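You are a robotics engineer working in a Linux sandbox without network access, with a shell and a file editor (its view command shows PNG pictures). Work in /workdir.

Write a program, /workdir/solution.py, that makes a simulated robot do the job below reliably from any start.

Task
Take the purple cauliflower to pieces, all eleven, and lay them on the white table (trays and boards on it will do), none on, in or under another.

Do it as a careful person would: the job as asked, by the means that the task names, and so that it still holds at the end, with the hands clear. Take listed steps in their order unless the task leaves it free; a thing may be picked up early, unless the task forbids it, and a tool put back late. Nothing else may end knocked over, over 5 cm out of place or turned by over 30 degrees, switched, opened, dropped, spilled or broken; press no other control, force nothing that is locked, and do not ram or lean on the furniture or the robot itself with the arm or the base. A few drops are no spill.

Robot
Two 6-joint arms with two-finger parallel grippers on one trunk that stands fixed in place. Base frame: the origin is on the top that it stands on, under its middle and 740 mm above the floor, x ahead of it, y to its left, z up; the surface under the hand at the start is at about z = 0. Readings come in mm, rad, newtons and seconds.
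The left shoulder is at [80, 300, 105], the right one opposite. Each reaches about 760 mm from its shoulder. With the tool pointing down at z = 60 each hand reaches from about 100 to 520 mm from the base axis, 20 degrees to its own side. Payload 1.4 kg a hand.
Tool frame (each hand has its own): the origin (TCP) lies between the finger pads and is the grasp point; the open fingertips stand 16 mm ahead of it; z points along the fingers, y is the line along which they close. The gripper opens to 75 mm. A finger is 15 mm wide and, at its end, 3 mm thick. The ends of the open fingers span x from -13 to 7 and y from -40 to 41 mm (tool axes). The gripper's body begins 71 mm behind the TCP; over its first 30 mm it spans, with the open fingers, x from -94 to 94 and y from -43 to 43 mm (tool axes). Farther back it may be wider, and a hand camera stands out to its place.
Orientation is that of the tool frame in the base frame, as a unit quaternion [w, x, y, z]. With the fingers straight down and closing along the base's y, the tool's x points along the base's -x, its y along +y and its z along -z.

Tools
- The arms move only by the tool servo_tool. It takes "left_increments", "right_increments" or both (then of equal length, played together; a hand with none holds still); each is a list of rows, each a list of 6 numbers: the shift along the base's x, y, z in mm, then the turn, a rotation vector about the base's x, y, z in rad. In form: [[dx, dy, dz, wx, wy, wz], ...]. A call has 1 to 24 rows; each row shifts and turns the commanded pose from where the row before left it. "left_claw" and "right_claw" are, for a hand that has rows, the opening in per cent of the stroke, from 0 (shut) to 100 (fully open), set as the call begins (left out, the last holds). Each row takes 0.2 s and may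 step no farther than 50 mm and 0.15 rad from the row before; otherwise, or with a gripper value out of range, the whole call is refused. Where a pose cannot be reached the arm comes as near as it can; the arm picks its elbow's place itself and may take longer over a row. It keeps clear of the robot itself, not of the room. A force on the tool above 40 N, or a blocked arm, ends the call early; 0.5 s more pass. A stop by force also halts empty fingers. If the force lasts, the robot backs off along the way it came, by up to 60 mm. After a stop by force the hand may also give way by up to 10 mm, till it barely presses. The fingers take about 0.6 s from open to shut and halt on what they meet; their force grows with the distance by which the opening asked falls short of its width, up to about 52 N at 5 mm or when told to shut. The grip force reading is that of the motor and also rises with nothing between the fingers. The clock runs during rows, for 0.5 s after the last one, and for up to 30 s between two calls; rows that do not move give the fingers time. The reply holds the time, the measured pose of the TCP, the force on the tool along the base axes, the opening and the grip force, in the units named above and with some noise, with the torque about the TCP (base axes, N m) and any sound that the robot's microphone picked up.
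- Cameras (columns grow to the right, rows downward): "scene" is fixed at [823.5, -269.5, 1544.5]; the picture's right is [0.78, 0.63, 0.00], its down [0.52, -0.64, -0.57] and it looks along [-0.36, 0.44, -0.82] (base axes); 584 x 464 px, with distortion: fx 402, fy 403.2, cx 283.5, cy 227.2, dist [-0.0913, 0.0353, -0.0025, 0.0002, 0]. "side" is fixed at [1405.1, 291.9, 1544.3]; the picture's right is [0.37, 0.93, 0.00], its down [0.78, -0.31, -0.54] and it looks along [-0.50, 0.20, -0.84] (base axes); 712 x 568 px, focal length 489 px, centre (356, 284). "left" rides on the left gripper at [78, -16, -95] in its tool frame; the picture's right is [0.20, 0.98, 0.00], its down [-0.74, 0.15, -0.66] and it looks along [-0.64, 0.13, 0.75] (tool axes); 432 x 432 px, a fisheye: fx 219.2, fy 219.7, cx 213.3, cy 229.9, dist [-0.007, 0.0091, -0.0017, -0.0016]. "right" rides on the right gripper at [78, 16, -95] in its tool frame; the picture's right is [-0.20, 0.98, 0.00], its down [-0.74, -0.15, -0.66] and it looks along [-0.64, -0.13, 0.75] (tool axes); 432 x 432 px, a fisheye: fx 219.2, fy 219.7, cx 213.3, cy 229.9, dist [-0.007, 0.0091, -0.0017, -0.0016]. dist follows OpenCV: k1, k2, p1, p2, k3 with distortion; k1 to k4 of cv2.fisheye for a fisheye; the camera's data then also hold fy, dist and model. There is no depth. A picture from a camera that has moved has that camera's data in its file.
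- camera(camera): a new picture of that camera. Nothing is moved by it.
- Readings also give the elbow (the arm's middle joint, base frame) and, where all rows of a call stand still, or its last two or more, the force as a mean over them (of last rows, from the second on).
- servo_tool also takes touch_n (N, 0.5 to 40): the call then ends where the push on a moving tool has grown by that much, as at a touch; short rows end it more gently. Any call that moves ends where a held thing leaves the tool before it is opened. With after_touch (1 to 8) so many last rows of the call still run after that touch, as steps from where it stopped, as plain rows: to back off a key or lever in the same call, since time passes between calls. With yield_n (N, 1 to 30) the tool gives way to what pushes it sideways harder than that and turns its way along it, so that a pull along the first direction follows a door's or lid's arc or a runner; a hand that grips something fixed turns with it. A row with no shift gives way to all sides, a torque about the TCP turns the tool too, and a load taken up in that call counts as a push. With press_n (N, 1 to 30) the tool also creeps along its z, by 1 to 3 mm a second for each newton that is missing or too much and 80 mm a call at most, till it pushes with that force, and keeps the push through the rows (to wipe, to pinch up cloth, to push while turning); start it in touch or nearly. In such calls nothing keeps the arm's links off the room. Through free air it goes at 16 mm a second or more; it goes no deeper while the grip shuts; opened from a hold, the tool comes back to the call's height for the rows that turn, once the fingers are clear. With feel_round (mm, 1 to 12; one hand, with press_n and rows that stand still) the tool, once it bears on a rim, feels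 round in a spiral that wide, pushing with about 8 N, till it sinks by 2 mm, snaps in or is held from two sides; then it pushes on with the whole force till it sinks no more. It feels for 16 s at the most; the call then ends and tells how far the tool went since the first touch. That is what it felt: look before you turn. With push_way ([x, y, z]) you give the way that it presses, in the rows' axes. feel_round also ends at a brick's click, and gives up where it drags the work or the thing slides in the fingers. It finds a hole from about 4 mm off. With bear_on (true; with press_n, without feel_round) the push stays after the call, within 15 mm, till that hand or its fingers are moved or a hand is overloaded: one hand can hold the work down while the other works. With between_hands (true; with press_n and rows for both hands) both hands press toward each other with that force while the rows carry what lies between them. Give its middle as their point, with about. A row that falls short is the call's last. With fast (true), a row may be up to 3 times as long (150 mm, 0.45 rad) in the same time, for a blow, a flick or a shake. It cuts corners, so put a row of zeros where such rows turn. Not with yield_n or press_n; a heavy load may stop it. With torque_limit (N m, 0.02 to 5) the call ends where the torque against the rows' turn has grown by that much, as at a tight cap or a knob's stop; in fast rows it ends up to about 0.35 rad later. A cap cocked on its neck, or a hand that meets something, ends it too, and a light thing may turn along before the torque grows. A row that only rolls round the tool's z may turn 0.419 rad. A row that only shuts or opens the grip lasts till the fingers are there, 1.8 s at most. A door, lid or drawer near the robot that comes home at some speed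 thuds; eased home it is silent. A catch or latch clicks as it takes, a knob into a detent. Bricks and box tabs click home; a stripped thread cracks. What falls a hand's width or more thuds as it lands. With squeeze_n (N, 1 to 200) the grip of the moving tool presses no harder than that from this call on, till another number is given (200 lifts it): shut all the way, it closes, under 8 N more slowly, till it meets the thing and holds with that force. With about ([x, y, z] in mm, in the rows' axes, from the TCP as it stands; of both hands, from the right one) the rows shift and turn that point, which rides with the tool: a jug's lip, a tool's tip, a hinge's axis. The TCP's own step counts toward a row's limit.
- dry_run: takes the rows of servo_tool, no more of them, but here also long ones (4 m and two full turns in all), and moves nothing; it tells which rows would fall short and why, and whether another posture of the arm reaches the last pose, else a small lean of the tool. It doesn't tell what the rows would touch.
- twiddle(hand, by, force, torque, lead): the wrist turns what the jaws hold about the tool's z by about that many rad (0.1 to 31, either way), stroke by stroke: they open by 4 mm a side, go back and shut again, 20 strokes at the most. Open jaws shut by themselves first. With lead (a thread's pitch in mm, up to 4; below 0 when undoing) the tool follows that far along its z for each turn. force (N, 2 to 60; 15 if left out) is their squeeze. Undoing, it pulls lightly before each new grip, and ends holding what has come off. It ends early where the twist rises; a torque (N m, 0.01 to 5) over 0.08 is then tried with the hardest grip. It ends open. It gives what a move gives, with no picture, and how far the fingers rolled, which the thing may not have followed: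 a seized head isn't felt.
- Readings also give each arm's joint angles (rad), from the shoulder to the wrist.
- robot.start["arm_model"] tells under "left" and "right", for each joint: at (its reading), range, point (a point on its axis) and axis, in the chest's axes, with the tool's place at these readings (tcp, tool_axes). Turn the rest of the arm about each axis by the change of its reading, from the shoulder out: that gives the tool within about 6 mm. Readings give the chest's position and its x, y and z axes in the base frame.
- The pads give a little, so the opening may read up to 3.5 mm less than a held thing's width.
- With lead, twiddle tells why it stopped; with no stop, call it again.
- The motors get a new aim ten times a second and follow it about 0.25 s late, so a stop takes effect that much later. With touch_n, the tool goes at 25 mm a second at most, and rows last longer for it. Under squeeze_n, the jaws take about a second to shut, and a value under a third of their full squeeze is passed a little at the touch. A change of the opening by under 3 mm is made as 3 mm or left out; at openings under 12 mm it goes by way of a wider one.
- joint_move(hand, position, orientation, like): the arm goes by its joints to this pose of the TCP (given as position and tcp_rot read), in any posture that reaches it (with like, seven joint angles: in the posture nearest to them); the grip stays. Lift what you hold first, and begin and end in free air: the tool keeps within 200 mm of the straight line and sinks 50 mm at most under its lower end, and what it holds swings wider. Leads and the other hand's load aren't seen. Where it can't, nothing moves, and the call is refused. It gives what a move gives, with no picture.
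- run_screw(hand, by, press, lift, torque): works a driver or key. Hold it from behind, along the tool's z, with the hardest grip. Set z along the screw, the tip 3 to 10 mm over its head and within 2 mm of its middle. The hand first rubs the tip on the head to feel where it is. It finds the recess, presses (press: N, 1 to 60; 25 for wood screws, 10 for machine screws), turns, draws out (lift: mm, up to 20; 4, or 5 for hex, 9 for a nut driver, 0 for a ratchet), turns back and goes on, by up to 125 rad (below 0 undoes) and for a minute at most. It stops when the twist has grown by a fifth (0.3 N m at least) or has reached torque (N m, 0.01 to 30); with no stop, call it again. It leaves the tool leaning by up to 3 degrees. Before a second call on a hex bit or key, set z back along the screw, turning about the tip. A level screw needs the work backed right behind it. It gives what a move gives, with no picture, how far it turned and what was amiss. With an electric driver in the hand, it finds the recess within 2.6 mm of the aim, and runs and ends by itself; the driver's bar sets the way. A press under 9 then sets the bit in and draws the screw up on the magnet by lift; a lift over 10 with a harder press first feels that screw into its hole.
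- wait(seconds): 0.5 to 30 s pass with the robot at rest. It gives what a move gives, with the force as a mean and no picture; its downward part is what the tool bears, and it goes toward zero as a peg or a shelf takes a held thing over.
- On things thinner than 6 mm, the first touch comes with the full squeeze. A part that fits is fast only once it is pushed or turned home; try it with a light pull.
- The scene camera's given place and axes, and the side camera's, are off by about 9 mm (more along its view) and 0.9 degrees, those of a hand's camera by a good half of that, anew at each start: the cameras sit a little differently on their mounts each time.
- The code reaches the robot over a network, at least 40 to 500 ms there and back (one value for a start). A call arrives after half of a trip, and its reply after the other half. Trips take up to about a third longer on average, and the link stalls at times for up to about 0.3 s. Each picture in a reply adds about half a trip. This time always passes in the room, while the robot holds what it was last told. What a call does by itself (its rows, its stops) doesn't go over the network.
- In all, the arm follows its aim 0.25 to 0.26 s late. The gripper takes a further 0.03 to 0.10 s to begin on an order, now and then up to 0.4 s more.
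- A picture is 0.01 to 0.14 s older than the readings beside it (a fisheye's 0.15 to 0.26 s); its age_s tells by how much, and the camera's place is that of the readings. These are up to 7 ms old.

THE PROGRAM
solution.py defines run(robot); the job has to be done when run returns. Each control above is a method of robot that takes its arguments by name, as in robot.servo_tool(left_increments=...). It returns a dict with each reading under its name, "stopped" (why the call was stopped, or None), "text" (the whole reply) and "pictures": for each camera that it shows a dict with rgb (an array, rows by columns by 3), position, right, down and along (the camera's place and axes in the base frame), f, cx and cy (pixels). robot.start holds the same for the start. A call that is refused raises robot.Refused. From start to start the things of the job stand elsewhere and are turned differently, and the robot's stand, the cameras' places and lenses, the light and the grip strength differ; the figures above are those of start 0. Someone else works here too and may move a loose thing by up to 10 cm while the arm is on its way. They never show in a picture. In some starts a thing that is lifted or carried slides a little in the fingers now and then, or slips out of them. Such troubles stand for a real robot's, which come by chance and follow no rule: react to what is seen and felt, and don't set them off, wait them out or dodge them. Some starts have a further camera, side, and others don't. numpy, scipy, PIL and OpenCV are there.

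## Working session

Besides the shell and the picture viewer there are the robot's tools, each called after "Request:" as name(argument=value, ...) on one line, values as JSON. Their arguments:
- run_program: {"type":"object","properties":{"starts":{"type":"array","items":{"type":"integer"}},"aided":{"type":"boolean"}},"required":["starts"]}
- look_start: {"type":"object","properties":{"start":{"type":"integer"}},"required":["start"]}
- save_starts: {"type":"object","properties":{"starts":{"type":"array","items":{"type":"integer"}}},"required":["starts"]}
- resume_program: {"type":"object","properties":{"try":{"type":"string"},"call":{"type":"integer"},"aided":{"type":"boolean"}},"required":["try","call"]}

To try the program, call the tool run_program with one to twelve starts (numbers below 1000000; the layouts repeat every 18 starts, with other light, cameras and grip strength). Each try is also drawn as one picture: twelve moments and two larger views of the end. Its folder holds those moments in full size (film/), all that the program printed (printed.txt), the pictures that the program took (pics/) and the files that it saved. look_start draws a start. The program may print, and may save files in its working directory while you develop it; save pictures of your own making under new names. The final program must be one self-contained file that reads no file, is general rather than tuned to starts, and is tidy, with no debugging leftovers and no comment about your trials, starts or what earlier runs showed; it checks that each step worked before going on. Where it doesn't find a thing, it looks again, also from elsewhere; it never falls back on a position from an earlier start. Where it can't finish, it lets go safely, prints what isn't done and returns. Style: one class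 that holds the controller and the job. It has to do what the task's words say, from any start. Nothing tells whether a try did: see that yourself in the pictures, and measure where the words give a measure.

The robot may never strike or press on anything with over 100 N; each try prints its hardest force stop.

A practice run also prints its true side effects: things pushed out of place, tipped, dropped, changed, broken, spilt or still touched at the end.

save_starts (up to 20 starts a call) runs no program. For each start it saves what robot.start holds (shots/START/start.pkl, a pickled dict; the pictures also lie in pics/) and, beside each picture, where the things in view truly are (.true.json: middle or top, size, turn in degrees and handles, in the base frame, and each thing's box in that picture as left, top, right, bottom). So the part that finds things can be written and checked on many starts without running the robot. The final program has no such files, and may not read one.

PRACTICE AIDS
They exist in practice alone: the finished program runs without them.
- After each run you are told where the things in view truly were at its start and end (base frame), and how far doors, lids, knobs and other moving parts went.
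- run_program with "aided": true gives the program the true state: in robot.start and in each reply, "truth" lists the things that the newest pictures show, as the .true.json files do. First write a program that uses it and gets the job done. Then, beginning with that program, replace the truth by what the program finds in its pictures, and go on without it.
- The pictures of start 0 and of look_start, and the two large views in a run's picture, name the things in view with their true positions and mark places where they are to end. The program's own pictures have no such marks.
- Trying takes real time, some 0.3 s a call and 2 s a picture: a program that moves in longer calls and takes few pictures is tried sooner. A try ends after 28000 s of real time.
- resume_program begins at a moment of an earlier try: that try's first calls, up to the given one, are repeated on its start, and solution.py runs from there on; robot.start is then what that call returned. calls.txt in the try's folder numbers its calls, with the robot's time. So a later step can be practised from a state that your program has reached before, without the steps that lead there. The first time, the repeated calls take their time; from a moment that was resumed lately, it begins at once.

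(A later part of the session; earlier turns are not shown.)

```bash
cd /workdir; cat src/ctl.py src/job.py
```

```text
# ---------------------------------------------------------------- the controller and the job

class Trouble(Exception):
    """A step did not work."""


class Cook:
    """Drives both arms and does the job."""

    def __init__(self, robot):
        self.robot = robot
        self.now = dict(robot.start)
        self.random = np.random.default_rng(0)
        chest = pose(self.now['chest position'], np.array(self.now['chest axes']).T)
        self.arm = {hand: make_arm(self.now['arm_model'][hand], chest) for hand in HANDS}
        self.aim = {hand: self.tool(hand) for hand in HANDS}
        self.nominal = {hand: inv(self.tool(hand)) @ make_view(self.now['pictures'][hand]).pose for hand in HANDS}
        self.mount = dict(self.nominal)
        self.mounts = {hand: [] for hand in HANDS}
        self.parts = FLORETS + CORE
        self.head = {}  # the head's pose by each arm's own readings
        self.board = {}  # and that of the board's top
        self.carrier = None  # the hand that carries the head
        self.load = {hand: np.empty((0, 3)) for hand in HANDS}  # points on what a hand carries, in its frame
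        self.pops = 0

    # -- readings

    def tool(self, hand):
        w, x, y, z = self.now[hand + '_tcp_rot']
        return pose(self.now[hand + '_position'], Rotation.from_quat([x, y, z, w]).as_matrix())

    def angles(self, hand):
        return np.array(self.now[hand + '_joint angles'])[JOINTS]

    def gap(self, hand):
        return self.now[hand + '_finger_gap']

    def force(self, hand):
        return np.array(self.now.get(hand + '_mean force', self.now[hand + '_contact_force']))

    def call(self, control, **arguments):
        reply = getattr(self.robot, control)(**arguments)
        before = self.tool(self.carrier or HANDS[0])
        if control == 'servo_tool':
            self.now = {key: value for key, value in self.now.items() if 'mean' not in key}
        self.now.update(reply)
        if self.carrier:
            old = self.head[self.carrier]
            new = self.tool(self.carrier) @ inv(before) @ old
            self.head = {hand: shifted(new, old, T) for hand, T in self.head.items()}
        self.pops += reply['text'].count('pop')
        return reply

    # -- moving

    def play(self, paths, rest=0, **options):
        """Takes hands through lists of poses, together. False if the move was stopped."""
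        length = max(map(len, paths.values()))
        paths = {hand: [self.aim[hand]] + list(path) + [path[-1]] * (length - len(path) + rest)
                 for hand, path in paths.items()}
        rows = {hand: [] for hand in paths}
        for i in range(length + rest):
            count = int(max(max(np.array(apart(*path[i:i + 2])) / [48, 0.145]) for path in paths.values())) + 1
            for hand, path in paths.items():
                A, B = path[i:i + 2]
                rows[hand] += [(np.r_[B[:3, 3] - A[:3, 3], rotvec(B[:3, :3] @ A[:3, :3].T)] / count).tolist()] * count
        for first in range(0, max(map(len, rows.values())), 24):
            chunk = {hand + '_increments': rows[hand][first:first + 24] for hand in paths}
            if self.call('servo_tool', **chunk, **options)['stopped']:
                self.aim.update({hand: self.tool(hand) for hand in paths})
                return False
        self.aim.update({hand: path[-1] for hand, path in paths.items()})
        return True

    def line(self, hand, goal, step=20, rest=1, **options):
        distance, angle = apart(self.aim[hand], goal)
        count = int(max(distance / step, angle / 0.12)) + 1
        return self.play({hand: [between(self.aim[hand], goal, (i + 1) / count) for i in range(count)]}, rest, **options)

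    def offset(self, hand, goal):
        """The aim that would bring the tool from where it is to a goal, the sag staying as it is."""
        return shifted(self.aim[hand], self.tool(hand), goal)

    def settle(self, hand, goal, within_mm=1.0, tries=4, **options):
        for _ in range(tries):
            distance, angle = apart(self.tool(hand), goal)
            if distance < within_mm and angle < 0.02:
                break
            self.line(hand, between(self.aim[hand], self.offset(hand, goal), 0.9), 8, **options)

    def sag(self, hand):
        """How far each joint is from its aim."""
        aim, now = (inverse(self.arm[hand], T, self.angles(hand), 0) for T in (self.aim[hand], self.tool(hand)))
        return np.zeros(6) if aim is None or now is None else aim - now

    def loaded(self, hand, goal, force, point, sag):
        """The aim at which the tool, held back at a goal, pushes with a force at one of its points."""
        angles = inverse(self.arm[hand], goal, self.angles(hand), -0.3)
        if angles is None:
            raise Trouble('a pose is out of reach')
        T, points, axes = forward(self.arm[hand], angles)
        return forward(self.arm[hand], angles + sag + np.cross(axes, apply(T, point) - points) @ force / STIFFNESS)[0]

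    def jaws(self, hand, gap, rows=4, **options):
        return self.play({hand: [self.aim[hand]] * rows}, **{hand + '_claw': float(np.clip(gap / 0.75, 0, 100))}, **options)

    def body(self, hand, angles, gap=75):
        """Points on a hand, and the middle line of its arm."""
        T, joints, _ = forward(self.arm[hand], angles)
        links = np.vstack([np.linspace(a, b, 6) for a, b in zip(joints[1:], joints[2:])])
        return apply(T, np.vstack([hand_points(gap, self.nominal[hand][:3, 3]), self.load[hand]])), links

    def clearance(self, hand, angles, others, gap=75, floor=0):
        """The least room between an arm in a posture and the table, the robot itself and the head."""
        points, links = self.body(hand, angles, gap)
        shoulder = self.arm[hand].points[0]
        room = [points[:, 2].min() - floor, links[6:, 2].min() - 58,
                elbow_room(points), elbow_room(links) - 35,
                norm(points - np.c_[np.tile(shoulder[:2], (len(points), 1)), points[:, 2].clip(0, 130)], axis=1).min() - 75,
                cdist(points, links[:8]).min() - 50, cdist(points, others[0]).min() - 35, cdist(links, others[1]).min() - 100,
                cdist(points, others[1]).min() - 60, cdist(links, others[0]).min() - 60]
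        if self.head and self.carrier != hand:
            local = apply(inv(self.head.get(hand, next(iter(self.head.values())))), points)
            near = local[norm(local - HEART, axis=1) < 130]
            room += [distance_to(SHAPE.bodies[name], near).min(initial=99) - 10 for name in self.parts]
        return min(room)

    def others(self, hand):
        other = HANDS[hand == 'left']
        return self.body(other, self.angles(other), self.gap(other))

    def solve(self, hand, goal):
        """Joint angles for a pose of the tool; None if it is out of reach."""
        arm = self.arm[hand]
        for seed in (self.angles(hand), arm.home, arm.home + 1.6 * np.eye(6)[5], arm.home - 1.6 * np.eye(6)[5]):
            angles = inverse(arm, goal, seed)
            if angles is not None:
                return angles
        return None

    def travel(self, hand, goal, **options):
        """Takes a hand to a pose through free air, by its joints."""
        arm, others = self.arm[hand], self.others(hand)
        first = inverse(arm, self.aim[hand], self.angles(hand))
        first, last = self.angles(hand) if first is None else first, self.solve(hand, goal)
        if last is None:
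            raise Trouble('a pose is out of reach')

        def steps(way, size):
            return np.vstack([np.linspace(a, b, int(np.abs(b - a).max() / size) + 2)[1:] for a, b in zip(way, way[1:])])

        def room(angles):
            return self.clearance(hand, angles, others, floor=55)

        def limited(angles):
            return np.clip(angles, arm.limits[0] + 0.03, arm.limits[1] - 0.03)

        def escape(angles):
            way = [angles]
            while len(way) < 9 and room(way[-1]) < 20:
                way.append(max(limited(way[-1] + 0.06 * unit(self.random.normal(size=(24, 6)))), key=room))
            return way

        for wanted in (15, 8, 0, -8):
            leaving, coming = escape(first), escape(last)[::-1]
            least = min(wanted, room(leaving[-1]) - 2, room(coming[0]) - 2)
            for attempt in range(200):
                vias = np.linspace(leaving[-1], coming[0], 3 + attempt % 2)[1:-1]
                vias += self.random.normal(0, min(0.1 + attempt / 100, 0.7), vias.shape) * (attempt > 0)
                way = steps([leaving[-1], *limited(vias), coming[0]], 0.075)
                if all(room(angles) > least for angles in self.random.permutation(way)):
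                    way = [*leaving[1:], *way, *coming[1:]][:-1]
                    if not self.play({hand: [forward(arm, angles)[0] for angles in way] + [goal]}, 2, **options):
                        raise Trouble('the arm was stopped on its way')
                    return
        raise Trouble('no free way')

    def park(self, hand):
        """Takes a hand up to its own side."""
        base = self.arm[hand].points[0]
        self.travel(hand, pose([base[0] + 330, 1.05 * base[1], 250], frame([0.7, 0, -0.7], Y)))

    def carry(self, hand):
        """Notes which hand now has the head, if any."""
        if self.carrier:
            self.load[self.carrier] = np.empty((0, 3))
        self.carrier, self.board = hand, {}
        if hand:
            points = np.vstack([SHAPE.bodies[name].points for name in self.parts])
            self.load[hand] = apply(inv(self.tool(hand)) @ self.head[hand], convex(points).points)

    # -- seeing

    def picture(self, hand):
        """A new picture from a hand, and the pose of its camera."""
        view = make_view(self.call('camera', camera=hand)['pictures'][hand])
        if self.gap(hand) > 70 and len(self.mounts[hand]) < 3:
            mount = true_mount(view, self.nominal[hand], self.gap(hand))
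            if mount is not None:
                self.mounts[hand].append(mount)
                self.mount[hand] = min(self.mounts[hand][::-1], key=lambda a: sum(apart(a, b)[0] for b in self.mounts[hand]))
        return view, view.pose @ inv(self.nominal[hand]) @ self.mount[hand]

    def eye_pose(self, hand, target, distance):
        """A free pose from which a hand's camera looks down at a point."""
        others, choices = self.others(hand), []
        toward = unit((target - self.arm[hand].points[0]) * [1, 1, 0])
        for swing in np.radians([0, 30, -30, 60, -60]):
            for lean in np.radians([25, 10, 40, 55]):
                ahead = rot(swing * Z) @ toward
                along = np.sin(lean) * ahead - np.cos(lean) * Z
                axes = frame(along, -ahead)
                goal = pose(target - distance * along, axes @ rot(-0.3 * X)) @ inv(self.nominal[hand])
                angles = inverse(self.arm[hand], goal, self.arm[hand].home)
                if angles is not None:
                    choices.append((min(self.clearance(hand, angles, others, floor=55), 25), goal))
                    if choices[-1][0] == 25:
                        return goal
        if not choices or max(room for room, _ in choices) < 5:
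            raise Trouble('no place to look from')
        return max(choices, key=lambda choice: choice[0])[1]

    def follow(self, hand, slack=(10.0, 0.08)):
        """Looks at the head where it is expected and notes where it is. False if it is not seen there."""
        view, camera = self.picture(hand)
        head, board = self.head[hand], self.board.get(hand)
        if unit(apply(inv(head), camera[:3, 3]) - [15, 0, 30])[1] > 0.55:
            (T, score), B = track_face(view, inv(camera) @ head, self.parts, slack), None
            good = score > 0.38
        else:
            if board is not None:
                P = inv(head) @ board
                board = head @ pose(P[:3, 3] * [1, 1, 0], rot(np.arctan2(P[1, 0], P[0, 0]) * Z))
            T, B, score = track(view, inv(camera) @ head, None if board is None else inv(camera) @ board, self.parts, slack)
            if score < 0.6 and board is not None and blobs(view, 150):
                fit = recognise(view, camera, blobs(view, 150)[0], self.parts, [head], board)
                T, B, score = max((T, B, score), fit, key=lambda item: item[2])
            good = score > 0.45
        if good:
            self.head[hand] = camera @ T
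            if B is not None:
                self.board[hand] = camera @ B
        self.seen = view, T, score
        return good

    # -- both hands

    def approach(self, hand, grip, gap):
        """Brings open fingers to just short of a grip on the head, looking on the way."""
        self.head.setdefault(hand, next(iter(self.head.values())))
        self.travel(hand, self.head[hand] @ back(grip, 60), **{hand + '_claw': min(gap / 0.75, 100)})
        if not self.follow(hand, (14, 0.08)):
            raise Trouble('the head is not where it was')
        for distance in (30, 10):
            self.settle(hand, self.head[hand] @ back(grip, distance), 1.0, 2)
            self.follow(hand, (4, 0.04))
        self.settle(hand, self.head[hand] @ back(grip, 10), 0.7, 3)

    def plan_pull(self, name, worker, holder, holds, grips):
        """Chooses the head's pose, the hold and the grip for pulling a floret."""
        held = [apply(hold, hand_points(40, self.nominal[holder][:3, 3])) for hold in holds]
        best = None
        for hold, points in zip(holds, held):
            room = [min(cdist(apply(back(grip.pose, way), hand_points(grip.gap, self.nominal[worker][:3, 3])), points).min()
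                        for way in (-10 * abs(grip.seam), 15, 40)) for grip in grips]
            faults = np.array([grip.fault + (max(0, 16 - r) / 4) ** 2 for grip, r in zip(grips, room)])
            T, picks, cost = stage([self.arm[holder], self.arm[worker]], [hold[None], np.array([grip.pose for grip in grips])],
                                   faults, SHAPE.axis[name], self.random, (0, self.angles(holder)))
            if best is None or cost < best[0]:
                best = cost, T, hold, grips[picks[1]]
        return best

    def brace(self, hands):
        """Notes how hands that have the head stand before they are loaded."""
        self.stance = {hand: SimpleNamespace(tool=self.tool(hand), head=self.head[hand], sag=self.sag(hand)) for hand in hands}

    def exert(self, worker, force, point, tools=None, rest=2):
        """Has a hand exert a force at a point, both in the head's frame, and the other one, if it holds, bear it."""
        paths = {}
        for hand, stance in self.stance.items():
            poses = tools if tools and hand == worker else [stance.tool]
            push = stance.head[:3, :3] @ force * (1 if hand == worker else -1)
            aims = [self.loaded(hand, T, push, apply(inv(T) @ stance.head, point), stance.sag) for T in poses]
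            paths[hand] = [between(self.aim[hand], aims[0], 0.5)] + aims
        return self.play(paths, rest)

    def work_in(self, hand, grip, force, way, tilt=0.0, rock=0.14):
        """Pushes the finger that stands in a seam deeper, rocking it in the seam's plane."""
        stance, tip = self.stance[hand], TIP + grip.seam * Y * (self.gap(hand) / 2 + 1.5)
        point = apply(inv(self.head[hand]) @ self.tool(hand), tip)
        axes = (stance.head @ grip.pose)[:3, :3] @ rot(tilt * grip.seam * X)
        turns = [axes @ rot(rock * share * Y) for share in [0] + [1, 0, -1, 0] * 2 * (rock > 0)]
        self.exert(hand, force * way, point, [pose(apply(stance.head, point) - R @ tip, R) for R in turns])

    def take(self, hand, name, grip):
        """Shuts a hand on a floret."""
        self.approach(hand, grip.pose, grip.gap)
        self.brace([hand] + [self.carrier] * bool(self.carrier))
        self.line(hand, self.offset(hand, self.head[hand] @ grip.pose), 4)
        if grip.seam:
            way = -SHAPE.axis[name] if self.carrier else -Z
            self.work_in(hand, grip, 5, way, rock=0)
            self.note('press', hand, True)
            self.jaws(hand, 0, 8, squeeze_n=7)
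            self.note('shut', hand, True)
            self.work_in(hand, grip, 12, way)
            self.note('wig', hand, True)
            self.jaws(hand, 0, 4, squeeze_n=18)
            self.work_in(hand, grip, 0, way, rock=0)
        else:
            self.settle(hand, self.head[hand] @ grip.pose, 1.5, 1)
        self.jaws(hand, 0, 7, squeeze_n=26)

    def pull(self, name, worker):
        """Pulls the hands apart along a floret's stalk, harder and harder. True if the floret came off."""
        self.brace(HANDS)
        axis, grip = SHAPE.axis[name], inv(self.head[worker]) @ self.tool(worker)
        pops = self.pops
        for force in (14, 22, 26, 29, 32, 35, 38, 41):
            free = self.exert(worker, force * axis, HEART)
            way = apply(inv(self.head[worker]) @ self.tool(worker) @ inv(grip), HEART + 60 * axis) - HEART - 60 * axis
            if norm(way) > 25 + 0.6 * force or self.gap(worker) < 5 or not free:
                break
        print('   F', force, way.round(), '%.0f %.0f' % (norm(self.force(worker)), norm(self.force(self.carrier))), self.gap(worker), self.gap(self.carrier), self.pops - pops)
        return norm(way) > 25 + 0.6 * force and self.gap(worker) > 5

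    # -- laying down

    def lay(self, hand, points):
        """Lays what a hand holds, given by points in the tool's frame, on a free spot."""
        arm, others, middle = self.arm[hand], self.others(hand), points.mean(0)
        self.load[hand] = convex(points).points[::3]
        spots = self.random.uniform([150, -250], [580, 250], (1500, 2))
        local = np.abs(apply(inv(self.tray), np.c_[spots, np.zeros(len(spots))])[:, :2])
        edge = (local - BOARD[:2]).max(1)
        out = unit(np.c_[spots - arm.points[0][:2], np.zeros(len(spots))])
        lean = self.random.uniform(0.1, 0.5, (len(spots), 1))
        R = frame(np.sin(lean) * out - np.cos(lean) * Z, np.cross(out, Z) * self.random.choice([-1, 1], (len(spots), 1)))
        lowest = (points @ R[:, 2].T).min(0)
        T = pose(np.c_[spots - (R @ middle)[:, :2], BOARD[2] * (edge < 0) - lowest], R)
        angles, margin = posture(arm, T)
        room = cdist(spots, self.laid + [[-999, 0]]).min(1)
        cost = ((np.maximum(0, 115 - room) / 15) ** 2 + (np.maximum(0, 45 - np.abs(edge)) / 20) ** 2 + (edge < 0)
                + (np.maximum(0, 0.25 - np.minimum(margin, posture(arm, pose(70 * Z) @ T)[1])) / 0.05) ** 2 + room.clip(0, 200) / 100
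                + norm(spots - [450, 1.2 * arm.points[0][1]], axis=1) / 200 + 0.2 * np.abs(angles - self.angles(hand))[:, 5] - lean[:, 0])
        for i in np.argsort(cost)[:200]:
            above = pose(65 * Z) @ T[i]
            if min(self.clearance(hand, posture(arm, P)[0], others, floor=-99) for P in (T[i], above)) > 25:
                break
        self.travel(hand, above)
        self.settle(hand, pose(25 * Z) @ T[i], 3, 1)
        self.line(hand, self.offset(hand, pose(-6 * Z) @ T[i]), 5, touch_n=5)
        self.note('lay %s low %.0f' % (spots[i].round(), apply(self.tool(hand), points)[:, 2].min()), hand)
        self.jaws(hand, self.gap(hand) + 30, 4)
        self.load[hand] = np.empty((0, 3))
        self.line(hand, pose(30 * Z) @ back(self.aim[hand], 45), 15)
        self.laid.append(spots[i])

    def hold(self, hand, grip):
        """Shuts a hand on the core."""
        self.approach(hand, back(grip, 12), 58)
        self.line(hand, self.offset(hand, self.head[hand] @ grip), 6)
        self.settle(hand, self.head[hand] @ grip, 1.5, 2)
        self.note('in', hand)
        self.jaws(hand, 0, 7, squeeze_n=15)
        self.jaws(hand, 0, 4, squeeze_n=46)
        self.note('shut', hand, True)

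    def pick_off(self, name, worker, holder, only=None):
        obstacles = cKDTree(apply(inv(self.head[holder]) @ self.tool(holder), hand_points(self.gap(holder), self.nominal[holder][:3, 3])))
        grips = [grip for grip in grips_on(name, self.parts, obstacles, self.random) if only is None or only(grip)]
        cost, T, hold, grip = self.plan_pull(name, worker, holder, [inv(self.head[holder]) @ self.tool(holder)], grips)
        print(name, 'cost %.1f fault %.1f seam %d gap %.0f' % (cost, grip.fault, grip.seam, grip.gap), apply(T, HEART).round(), 'z', grip.pose[:3, 2].round(2).tolist(), 'y', grip.pose[:3, 1].round(2).tolist())
        self.travel(holder, T @ hold)
        self.settle(holder, T @ hold, 3, 2)
        self.take(worker, name, grip)
        self.note('took', worker, True)
        points = apply(inv(self.tool(worker)) @ self.head[worker], SHAPE.bodies[name].points)
        if self.pull(name, worker):
            self.parts = self.parts.replace(name, '')
            self.carry(holder)
            self.note('hold', holder, True)
            self.lay(worker, points)
            return True
        return False
```

```bash
cd /workdir; cat dev/x.py dev/b.sh dev/pr.sh dev/load.py; cat dev/f14.py
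```

```text
import pickle
np.set_printoptions(suppress=True,precision=1,linewidth=200)
def Mtruth(r):
    c=[t for t in r['truth'] if t['name']=='purple cauliflower'][0];return pose(c['centre'],rot(np.radians(c['yaw'])*Z))@pose([0,19.5,-19.5])
def sounds(r): return ' '.join(l for l in r['text'].split('\n') if not l.startswith(('left','right','chest','time','stops so','taken')))[:50]
class Dev(Cook):
    def __init__(s,robot,state=None):
        s.n=0
        if state:
            s.__dict__.update(pickle.load(open('/workdir/dev/%s.pkl'%state,'rb')));s.robot=robot;s.now.update({k:v for k,v in robot.start.items() if k!='pictures'})
            if not hasattr(s.arm['left'],'wrist'):
                st=pickle.load(open('/workdir/shots/0/start.pkl','rb'));s.arm={h:make_arm(st['arm_model'][h],pose(st['chest position'],np.array(st['chest axes']).T)) for h in HANDS};s.carrier=None;s.load={h:np.empty((0,3)) for h in HANDS}
        else: Cook.__init__(s,robot)
    def call(s,control,**a):
        s.n+=1;r=Cook.call(s,control,**a)
        if r.get('stopped'): print('STOP',r['stopped'][:90])
        return r
    def keep(s,name):
        pickle.dump({k:v for k,v in s.__dict__.items() if k not in('robot','seen')},open('/workdir/dev/%s.pkl'%name,'wb'));print('KEEP',name,'call',s.n)
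    def st(s,tag,h,see=True):
        snd=sounds(s.now)
        if see: Cook.follow(s,h,(5,.05));s.shot(tag)
        T=inv(s.head[h])@s.tool(h);gp=s.gap(h);Rm=s.head[h][:3,:3].T
        print(tag,'tips',apply(T,TIP-Y*(gp/2+1.5)),apply(T,TIP+Y*(gp/2+1.5)),'z',T[:3,2].round(2).tolist(),'g%.1f/%.0f'%(gp,s.now[h+'_gripper_force']),'F',(Rm@s.force(h)).round(),'a%.2f'%s.seen[2] if see else '',snd)
    def follow(s,h,*a):
        old=s.head[h];r=Cook.follow(s,h,*a);d=inv(old)@s.head[h]
        if VERB[0]: print('    see',h[0],'%.2f'%s.seen[2],(apply(d,[20,-30,30])-[20,-30,30]).round(),np.degrees(rotvec(d)).round());s.shot(h[0])
        return r
    def note(s,tag,h,see=False):
        if not see and tag.startswith('depth'): s.shot(tag)
        if tag.startswith('lay'): print(tag,'gap',s.gap(h),'F',s.force(h).round())
        else: s.st(tag,h,see)
    def place(s,h,tip2,z,y,gap):
        "tool poses (in M) with the finger on the +y side at tip2"
        R=frame(z,y);c=np.array(tip2,float)-R[:,1]*(gap/2+1.5);out=[]
        for A in(R,R@rot(np.pi*Z)):
            G=pose(c-A@TIP,A);q=s.solve(h,s.head[h]@back(G,30));q2=s.solve(h,s.head[h]@G)
            if q is not None and q2 is not None: out.append((min(s.clearance(h,q,s.others(h),gap),12)-np.abs(q-s.arm[h].home).sum(),G))
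        return max(out,key=lambda o:o[0])[1]
    def near(s,h,G,gap,d=(30,8)):
        s.travel(h,s.head[h]@back(G,d[0]+15),**{h+'_claw':gap/0.75});s.follow(h)
        for k in d:
            s.settle(h,s.head[h]@back(G,k),1.0,2);s.follow(h,(4,0.04))
        s.settle(h,s.head[h]@back(G,d[-1]),0.7,3)
    def wiggle(s,h,axis,amp,n=2,**o):
        A=s.aim[h];p=apply(A,TIP);w=A[:3,:3]@axis
        return s.play({h:[about(p,w*amp*k)@A for k in[1,0,-1,0]*n]},2,**o)
    def press(s,h,F,way,rows=3,**o):
        return s.play({h:[s.aim[h]]*rows},press_n=F,push_way=list(way),**o)
    def odd(s,h):
        t=s.call('camera',camera=h).get('truth',[])
        print([(x['name'][7:10],np.round(x['centre']).astype(int).tolist()) for x in t if 'purple' in x['name']])
    def turn_plan(s,h,tip2,y,gap,goal):
        "grip and planar path that brings the head nearest to goal"
        H=s.head[h];c=np.array([20,-37,0.]);p0,p1=apply(H,c),apply(goal,c);ang=rotvec(goal[:3,:3]@H[:3,:3].T)[2];best=(-1,);oth=s.others(h)
        for lx in(0,.15,-.15,.3,-.3,.45,-.45):
          for ly in(.15,0,.3):
            R=frame([lx,ly,-1],y);cc=np.array(tip2,float)-R[:,1]*(gap/2+1.5)
            for A in(R,R@rot(np.pi*Z)):
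                G=pose(cc-A@TIP,A);q=s.solve(h,H@back(G,45))
                if q is None: continue
                n=0;path=[]
                for k in np.linspace(0,1,13):
                    Mo=pose((p1-p0)*[k,k,0])@about(p0,ang*k*Z);q=inverse(s.arm[h],Mo@H@back(G,25),q)
                    if q is None: break
                    n=k;path.append(Mo)
                sc=n-0.05*abs(lx)-0.05*abs(ly-.15)
                if sc>best[0]: best=(sc,G,path)
        return best
    def shot(s,text='',size=135,zoom=1.0):
        view,T,a=s.seen;mask=render(view,T,s.parts)[0];im=view.soft.clip(0,255).astype(np.uint8)[...,::-1].copy()
        c=project(view,apply(T,np.mean([SHAPE.bodies[n].middle for n in s.parts],0))).astype(int).clip(0,431)
        cut=lambda a,i:cv2.resize(cv2.copyMakeBorder(a,size,size,size,size,0)[c[1]:c[1]+2*size,c[0]:c[0]+2*size],None,fx=zoom,fy=zoom,interpolation=i)
        im=cut(im,cv2.INTER_CUBIC);m=cut(mask,cv2.INTER_LINEAR)
        cv2.drawContours(im,cv2.findContours((m>0.5).astype(np.uint8),cv2.RETR_LIST,cv2.CHAIN_APPROX_NONE)[0],-1,(0,255,0),1)
        if inv(T)[1,3]>0:
            for q in (project(view,apply(T,face_edges(s.parts)[0]))-c+size)*zoom: cv2.circle(im,tuple(q.astype(int).tolist()),0,(0,0,255),-1)
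        cv2.putText(im,'%s %.2f'%(text,a),(3,14),0,0.5,(0,0,255),1);SHOTS.append(im)
SHOTS=[];VERB=[1]
def end(cols=4,last=12):
    ims=SHOTS[-last:]
    while ims and len(ims)%cols: ims.append(0*ims[0])
    if ims: cv2.imwrite('/workdir/tmp/m.png',np.vstack([np.hstack(ims[i:i+cols]) for i in range(0,len(ims),cols)]))
    print('\n'*2500)
def tau(g,h):
    T,p,a=forward(g.arm[h],g.angles(h));return -jacobian(T,p,a).T@np.r_[g.force(h),1000*np.array(g.now[h+'_moment'])]/1000
class W:
    def __init__(w,g,h,name,S,z,y,width,lead=1.5):
        w.g,w.h,w.name=g,h,name;gap=min(75,width+8);R=frame(z,y);w.G=G=g.place(h,np.array(S)+lead*R[:,1],z,y,gap);w.p0=g.pops;w.side=np.sign(G[:3,1]@R[:,1])
        g.near(h,G,gap);w.sag=g.sag(h);w.R=(g.head[h]@G)[:3,:3];w.up=g.head[h][:3,2]
        g.line(h,g.offset(h,g.head[h]@G),4);w.push(5,T=g.head[h]@G);g.st(name+' press',h)
    def tip(w): return TIP+w.side*Y*(w.g.gap(w.h)/2+1.5)
    def push(w,F,amp=0,n=2,way=None,T=None,axis=Y,**o):
        g,h=w.g,w.h;T=g.tool(h) if T is None else T;t=w.tip();p=apply(T,t);T=pose(p-w.R@t,w.R);f=-w.up*F if way is None else g.head[h][:3,:3]@unit(way)*F
        ks=[0]+[1,0,-1,0]*n if amp else [0]
        return g.play({h:[g.loaded(h,about(p,w.R@axis*amp*k)@T,f,t,w.sag) for k in ks]},2,**o)
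    def run(w,Fs=(12,16,18,20,22,24),sq=7,amp=0.14,way=None,tilts=(0,0,.1,.1,.1,.1)):
        g,h=w.g,w.h
        g.jaws(h,0,8,squeeze_n=sq);g.st('shut',h)
        for F,t in zip(Fs,tilts):
            w.tilt(t);w.push(F,amp,way=way);g.st('wig%d'%F,h)
            if g.pops>w.p0: return True
            if g.gap(h)<8: break
        return False
    def away(w,slot):
        g,h,name=w.g,w.h,w.name
        w.R=g.tool(h)[:3,:3];w.push(0);g.jaws(h,0,4,squeeze_n=12);H=g.head[h];u=H[:3,:3]@SHAPE.axis[name]
        g.parts=g.parts.replace(name,'');A=pose(u*12+4*Z)@g.aim[h];g.play({h:[pose(-u*6)@A,A,pose(unit(u+Z)*30)@A]},2);g.st('out',h)
        T=g.tool(h);z=unit(unit((np.array([*slot,0])-g.arm[h].points[0])*[1,1,0])*0.3-Z)
        for a in(0,1,-1,2,-2):
            G=pose([*slot,48],frame(z,rot(a*.7*Z)@T[:3,1]))
            if g.solve(h,back(G,60)) is not None: break
        g.travel(h,back(G,60));g.line(h,G);print('lay gap',g.gap(h));g.jaws(h,75,4);g.line(h,back(G,60))
    def keep(w,name): w.g.w={k:v for k,v in w.__dict__.items() if k!='g'};w.g.keep(name)
    def tilt(w,a):
        "positive: the fingertips swing toward finger 1's side"
        w.R=w.R@rot(a*w.side*X)
def again(robot,name):
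    g=Dev(robot,name);w=W.__new__(W);w.__dict__.update(g.w);w.g=g;return g,w
NOM=dict(zip('KABCDEFGHIJ',[[436,103,31],[498,108,30],[487,105,55],[488,82,33],[461,104,71],[467,81,56],[464,65,32],[435,95,67],[438,69,38],[417,98,55],[419,80,35]]))
def tr(g):
    t=[x for x in g.now.get('truth',[]) if 'purple' in x['name']]
    print('   ',' '.join('%d,%d,%d/%d'%(*x['centre'],x['yaw']) for x in t))
def rel(g):
    "offsets of the pieces from their seats, by a rigid fit"
    t=[x for x in g.now.get('truth',[]) if 'purple' in x['name']]
    if len(t)<11: print('    only',len(t));return
    P=np.array([x['centre'] for x in t],float);N=np.array(list(NOM.values()),float);w=np.array([k in g.parts for k in NOM])*1.0;w0=w.copy()
    for _ in range(12):
        a,b=np.average(N,0,w),np.average(P,0,w);R=Rotation.align_vectors(P-b,N-a,w)[0].as_matrix();d=(P-b)@R-(N-a);w=w0/(1+(norm(d,axis=1)/1.0)**2)
    d=d@rot(np.radians(4)*Z)
    print('    tilt %.0f z%.0f'%(np.degrees(np.arccos(R[2,2])),P[0,2]),' '.join('%s%s/%d'%(k,v.round().astype(int).tolist(),x['yaw']-t[0]['yaw']) for k,v,x in zip(NOM,d,t) if k in g.parts and (norm(v)>1.5 or abs(x['yaw']-t[0]['yaw'])>1)))
def out(w,d=25):
    g,h=w.g,w.h;u=-g.tool(h)[:3,2];A=g.aim[h];p=apply(A,TIP)
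    g.play({h:[pose(u*(i+1)*d/16)@about(p,A[:3,:3]@(Y*.12*np.sin(i*np.pi/2)))@A for i in range(13)]+[pose(u*d)@A]},2)

class P:
    "both hands on the head"
    def __init__(p,g,h,k):
        p.g,p.h,p.k=g,h,k;p.sag={a:g.sag(a) for a in(h,k)};p.T={a:g.tool(a) for a in(h,k)};p.H={a:g.head[a].copy() for a in(h,k)}
    def aims(p,f,pt=HEART,move=np.eye(4)):
        g=p.g;o={}
        for a,sg in((p.h,1),(p.k,-1)):
            T=p.H[a]@move@inv(p.H[a])@p.T[a] if a==p.h else p.T[a]
            o[a]=g.loaded(a,T,sg*p.H[a][:3,:3]@f,apply(inv(T)@p.H[a],pt),p.sag[a])
        return o
    def go(p,f,pt=HEART,n=2,rest=2,**o):
        A=p.aims(f,pt);g=p.g
        return g.play({a:[between(g.aim[a],A[a],(i+1)/n) for i in range(n)] for a in A},rest,**o)
    def pull(p,name,Fs=(12,18,22,25,28,31,34,37)):
        g,h,k=p.g,p.h,p.k;p0=g.pops;u=SHAPE.axis[name];r0=inv(g.tool(k))@g.tool(h)
        for F in Fs:
            p.go(u*F);d=inv(p.H[k])@p.T[k]@inv(g.tool(k))@g.tool(h)@inv(p.T[h])@p.H[k]
            print('  F',F,'w',(g.head[h][:3,:3].T@g.force(h)).round(),'h',(g.head[k][:3,:3].T@g.force(k)).round(),'rel',(apply(d,HEART+60*u)-HEART-60*u).round(),np.degrees(rotvec(d)).round(),'shift',(g.tool(k)-p.T[k])[:3,3].round(),'gaps %.1f %.1f'%(g.gap(h),g.gap(k)),sounds(g.now))
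            if g.pops>p0 or g.gap(h)<3 or g.gap(k)<3 or (apply(d,HEART+60*u)-HEART-60*u)@u>30: return g.pops>p0
def lags(g,h,k,u,F,move=np.eye(4)):
    o=[]
    for a,sg in((k,-1),(h,1)):
        H=g.head[a];T=H@move@inv(H)@g.tool(a);q,m=posture(g.arm[a],T);s=strain(g.arm[a],q,apply(H@move,HEART),sg*F*(H@move)[:3,:3]@u)
        o.append(np.abs(s).max()+max(0,.15-m)+max(0,100-apply(T,KNUCKLES)[:,2].min())/100)
    return o
def restage(g,h,k,u):
    best=(max(lags(g,h,k,u,38)),np.zeros(6));print('lag',best[0])
    for i in range(1500):
        x=best[1]+g.random.normal(size=6)*np.repeat([15,.1],3)*(1-i/1500);c=max(lags(g,h,k,u,38,pose(x[:3],rot(x[3:]))))+.0001*norm(x[:3])+.02*norm(x[3:])
        if c<best[0]: best=(c,x)
    x=best[1];print('->',best[0],x[:3],np.degrees(x[3:]));n=int(max(norm(x[:3])/12,norm(x[3:])/.05))+1
    sag={a:g.sag(a) for a in(h,k)}
    g.play({a:[g.loaded(a,g.head[a]@pose(x[:3]*(i+1)/n,rot(x[3:]*(i+1)/n))@inv(g.head[a])@g.tool(a),np.zeros(3),HEART,sag[a]) for i in range(n)] for a in(h,k)},2)
    print('lag',lags(g,h,k,u,38))
def ramp(g,h,name,side=np.zeros(3),Fs=(14,22,26,29,32,35,38,41)):
    g.brace(HANDS);axis,grip=SHAPE.axis[name],inv(g.head[h])@g.tool(h);p0=g.pops
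    for F in Fs:
        ok=g.exert(h,F*axis+side,HEART);way=apply(inv(g.head[h])@g.tool(h)@inv(grip),HEART+60*axis)-HEART-60*axis
        print('   F',F,way.round(),(g.head[h][:3,:3].T@g.force(h)).round(),'%.0f %.0f'%(norm(g.force(h)),norm(g.force(g.carrier))),g.gap(h),g.gap(g.carrier),g.pops-p0)
        if not ok or g.pops>p0 or norm(way)>50: break
def aims(g,h,f,pt=HEART):
    return {a:g.loaded(a,s.tool,s.head[:3,:3]@f*(1 if a==h else -1),apply(inv(s.tool)@s.head,pt),s.sag) for a,s in g.stance.items()}
def tugs(g,h,name,side=np.zeros(3),Fs=(24,27,30,33,36,39,42),base=12,hold=1):
    g.brace(HANDS);axis,grip=SHAPE.axis[name],inv(g.head[h])@g.tool(h);p0=g.pops;g.exert(h,base*axis+side,HEART)
    row=lambda A,B:np.r_[B[:3,3]-A[:3,3],rotvec(B[:3,:3]@A[:3,:3].T)].tolist()
    for F in Fs:
        A=aims(g,h,F*axis+side);two=max(max(np.array(apart(g.aim[a],A[a]))/[148,.44]) for a in A)>1
        rows={a+'_increments':[list(np.array(row(g.aim[a],A[a]))/(1+two))]*(1+two)+[[0]*6]*hold+[list(np.array(row(A[a],g.aim[a]))/(1+two))]*(1+two)+[[0]*6] for a in A}
        t=g.now['time'];r=g.call('servo_tool',fast=True,**rows);way=apply(inv(g.head[h])@g.tool(h)@inv(grip),HEART+60*axis)-HEART-60*axis
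        print('   F',F,two,way.round(),'%.0f %.0f'%(norm(g.force(h)),norm(g.force(g.carrier))),g.gap(h),g.gap(g.carrier),g.pops-p0,'%.1fs'%(g.now['time']-t))
        if r['stopped'] or g.pops>p0 or norm(way)>40: break
def wrench(g,h,f,pt,m,rest=2):
    "force f at pt plus moment m (N mm), in M"
    P={}
    for a,s in g.stance.items():
        sg=1 if a==h else -1;q=inverse(g.arm[a],s.tool,g.angles(a),-.3);T,p,ax=forward(g.arm[a],q);R=s.head[:3,:3]
        A=forward(g.arm[a],q+s.sag+sg*(np.cross(ax,apply(s.head,pt)-p)@(R@f)+ax@(R@m))/STIFFNESS)[0];P[a]=[between(g.aim[a],A,.5),A]
    return g.play(P,rest)
def wtest(g,h,tag,f,pt,m,ks):
    grip=inv(g.head[h])@g.tool(h);p0=g.pops
    for k in ks:
        ok=wrench(g,h,np.array(f)*k,np.array(pt,float),np.array(m)*k);d=inv(g.head[h])@g.tool(h)@inv(grip)
        print('  ',tag,k,(apply(d,pt)-pt).round(),np.degrees(rotvec(d)).round(),'M',(g.head[h][:3,:3].T@g.now[h+'_moment']).round(2).tolist(),g.gap(h),g.gap(g.carrier),g.pops-p0)
        if g.pops>p0 or not ok or norm(rotvec(d))>.5: break
    wrench(g,h,np.zeros(3),np.array(pt,float),np.zeros(3));return g.pops>p0

def see(g,h):
    g.call('camera',camera='scene');rel2(g)
def rel2(g):
    t=[x for x in g.now.get('truth',[]) if 'purple' in x['name']]
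    if len(t)<11: print('    only',len(t));return
    P=np.array([x['centre'] for x in t],float);N=np.array(list(NOM.values()),float);w=np.array([k in g.parts for k in NOM])*1.0;w0=w.copy()
    for _ in range(12):
        a,b=np.average(N,0,w),np.average(P,0,w);R=Rotation.align_vectors(P-b,N-a,w)[0].as_matrix();d=(P-b)@R-(N-a);w=w0/(1+(norm(d,axis=1)/1.0)**2)
    d=d@rot(np.radians(4)*Z)
    print('    ',' '.join('%s%s'%(k,v.round().astype(int).tolist()) for k,v,x in zip(NOM,d,t) if k in g.parts and norm(v)>1.2))
def upto(g,name,h,k,state,only=lambda x:not x.seam):
    "go as far as the grip and keep the state"
    class Stop(Exception): pass
    def pull(*a): raise Stop
    g.pull=pull
    try: g.pick_off(name,h,k,only)
    except Stop: pass
    del g.pull;g.keep(state)
def bend(g,h,tag,c,w,angs,f=np.zeros(3)):
    "turn the two hands against each other about c (in M)"
    grip=inv(g.head[h])@g.tool(h);p0=g.pops;A=aims(g,h,f)
    for a in list(angs)+[0]:
        ok=g.play({x:[about(apply(s.head,c),s.head[:3,:3]@w*a*(1 if x==h else -1)*.5)@A[x]] for x,s in g.stance.items()},2);d=inv(g.head[h])@g.tool(h)@inv(grip)
        R=g.head[h][:3,:3].T;F=R@g.force(h);M=R@g.now[h+'_moment']+np.cross(apply(inv(g.head[h]),g.tool(h)[:3,3])-c,F)/1000
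        if a or g.pops>p0: print('  ',tag,a,(apply(d,c)-c).round(),np.degrees(rotvec(d)).round(),'F',F.round(),'M',M.round(2).tolist(),g.gap(h),g.gap(g.carrier),g.pops-p0)
        if g.pops>p0: return True
        if not ok: g.brace(HANDS);return False
def dramp(g,h,k,u,pt,Fs):
    g.brace(HANDS);p0=g.pops;grip=inv(g.head[h])@g.tool(h);pt=np.array(pt,float)
    for F in Fs:
        ok=g.exert(h,F*unit(u),pt);d=inv(g.head[h])@g.tool(h)@inv(grip);R=g.head[h][:3,:3].T
        print(F,(apply(d,pt)-pt).round(),np.degrees(rotvec(d)).round(),'F',(R@g.force(h)).round(),g.gap(h),g.gap(k),g.pops-p0)
        if g.pops>p0 or not ok: break
def lever(g,h,k,name,way,loads):
    "loads: (lateral N, radius of its line, axial N)"
    g.brace(HANDS);p0=g.pops;grip=inv(g.head[h])@g.tool(h);u=SHAPE.axis[name];w=unit(np.array(way)-u*(u@way));root=HEART+35*u;n=np.cross(u,w)
    for F,r,A in loads:
        ok=wrench(g,h,F*w+A*u,root,n*F*(r-35));d=inv(g.head[h])@g.tool(h)@inv(grip);R=g.head[h][:3,:3].T
        f=-R@g.force(h);M=[R@g.now[a+'_moment']+np.cross(apply(inv(g.head[a]),g.tool(a)[:3,3])-root,R@g.force(a))/1000 for a in(h,k)]
        print((F,r,A),(apply(d,root)-root).round(),np.degrees(rotvec(d)).round(),'lat %.0f ax %.0f M %.2f %.2f'%(f@w,f@u,-M[0]@n,M[1]@n),g.gap(h),g.now[h+'_gripper_force'],g.gap(k),g.now[k+'_gripper_force'],g.pops-p0)
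        if g.pops>p0 or not ok: break
KNUCKLES=np.array([[x,y,z] for x in(-90,90) for y in(-45,45) for z in(-70,-100)]+[[0,0,-200.]])
def top_at(parts,x,y):
    p=np.c_[np.full(200,x),np.full(200,y),np.linspace(100,0,200)]
    return p[np.argmax(np.min([distance_to(SHAPE.bodies[n],p) for n in parts],0)<0)]
def poke(g,h,p,z,Fs,gap=0,way=None):
    "push closed fingers on p (in M) along z"
    G=g.place(h,np.array(p,float)+unit(np.cross(z,X))*0,z,Y,gap);g.near(h,G,gap,(25,10));sag=g.sag(h);T=g.head[h]@G;p0=g.pops;R=g.head[h][:3,:3].copy()
    g.line(h,g.offset(h,T),4)
    for F in Fs:
        ok=g.play({h:[g.loaded(h,g.tool(h) if F>Fs[0] else T,R@unit(z if way is None else way)*F,TIP,sag)]},2)
        print(F,apply(inv(g.head[h])@g.tool(h),TIP).round(),(R.T@g.force(h)).round(),g.pops-p0,sounds(g.now))
        if not ok: break
    see(g,h);g.line(h,back(T,25))
#!/bin/bash
cd /workdir/src; cat head.py tables.py geom.py shape.py vision.py find.py face.py arm.py grips.py stage.py ctl.py job.py > ../solution.py; cd ../dev; cat x.py "$@" >> ../solution.py
#!/bin/bash
n=$(ls /workdir/runs | sort | tail -1 | cut -d_ -f1); [ -n "$1" ] && n=$1
for d in /workdir/runs/${n}_*; do basename $d; grep -v '^$' $d/printed.txt | cut -c1-${2:-230}; done
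import pickle,time,sys,json,glob,os
for _f in('head','tables','geom','shape','vision','find','face','arm','grips','stage'): exec(open('/workdir/src/%s.py'%_f).read())
sys.path.insert(0,'/workdir/dev')
from mont import mont
np.set_printoptions(suppress=True,precision=1,linewidth=200)
def overlay(view,T,parts,size=130,zoom=2,text=''):
    mask=render(view,T,parts)[0];im=view.soft.clip(0,255).astype(np.uint8)[...,::-1].copy()
    c=project(view,apply(T,np.mean([SHAPE.bodies[n].middle for n in parts],0))).astype(int).clip(0,431)
    im=cv2.resize(cv2.copyMakeBorder(im,size,size,size,size,0)[c[1]:c[1]+2*size,c[0]:c[0]+2*size],None,fx=zoom,fy=zoom,interpolation=cv2.INTER_CUBIC)
    m=cv2.resize(cv2.copyMakeBorder(mask,size,size,size,size,0)[c[1]:c[1]+2*size,c[0]:c[0]+2*size],None,fx=zoom,fy=zoom)
    cv2.drawContours(im,cv2.findContours((m>0.5).astype(np.uint8),cv2.RETR_LIST,cv2.CHAIN_APPROX_NONE)[0],-1,(0,255,0),1)
    cv2.putText(im,text,(3,14),0,0.5,(0,0,255),1);return im
def start_of(n):
    s=pickle.load(open('/workdir/shots/%d/start.pkl'%n,'rb'));s['truth']=json.load(open('/workdir/shots/%d/pics/000_scene.true.json'%n))['things'];return s
def tool_of(s,h):
    q=s[h+'_tcp_rot'];return pose(s[h+'_position'],Rotation.from_quat([*q[1:],q[0]]).as_matrix())
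def Mtruth(r):
    c=[t for t in r['truth'] if t['name']=='purple cauliflower'][0];return pose(c['centre'],rot(np.radians(c['yaw'])*Z))@pose([0,19.5,-19.5])
from PIL import Image
def pic(f):
    d=json.load(open(f[:-4]+'.json'));d['rgb']=np.array(Image.open(f).convert('RGB'));return d
def over2(view,T,B,parts,zoom=1.0,text=''):
    mask=render(view,T,parts)[0];im=cv2.resize(view.soft.clip(0,255).astype(np.uint8)[...,::-1].copy(),None,fx=zoom,fy=zoom);m=cv2.resize(mask,None,fx=zoom,fy=zoom)
    cv2.drawContours(im,cv2.findContours((m>0.5).astype(np.uint8),cv2.RETR_LIST,cv2.CHAIN_APPROX_NONE)[0],-1,(0,255,0),1)
    if B is not None:
        p,o,f,g=board_matches(view,B,5)
        for q,k in zip(project(view,apply(B,p)),g): cv2.circle(im,tuple(((q+.5)*zoom-.5).round().astype(int).tolist()),1,(255,0,0) if k else (0,0,255),-1)
    cv2.putText(im,text,(3,14),0,0.5,(0,0,255),1);return im
def overf(view,T,parts,size=120,zoom=2,text=''):
    im=view.soft.clip(0,255).astype(np.uint8)[...,::-1].copy();p=project(view,apply(T,face_edges(parts)[0]));c=p.mean(0).astype(int).clip(0,431)
    im=cv2.resize(cv2.copyMakeBorder(im,size,size,size,size,0)[c[1]:c[1]+2*size,c[0]:c[0]+2*size],None,fx=zoom,fy=zoom,interpolation=cv2.INTER_CUBIC)
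    for q in (p-c+size+.5)*zoom-.5: cv2.circle(im,tuple(q.round().astype(int).tolist()),1,(0,0,255),-1)
    cv2.putText(im,text,(3,14),0,0.5,(255,0,0),1);return im
def run(robot):
    g=Dev(robot,'c0_preE');h,k='left','right';VERB[0]=0
    ims=[g.call('camera',camera=a)['pictures'][a]['rgb'][...,::-1] for a in HANDS]
    cv2.imwrite('/workdir/tmp/m.png',np.hstack([cv2.resize(i[100:350,90:340],None,fx=2.6,fy=2.6,interpolation=cv2.INTER_CUBIC) for i in ims]))
    g.st('hold',k,False)
    for a in HANDS:
        P=apply(inv(g.head[a])@g.tool(a),finger_points(g.gap(a),3));print(a,{n:round(distance_to(SHAPE.bodies[n],P).min(),1) for n in g.parts})
    print('\n'*2500)
```

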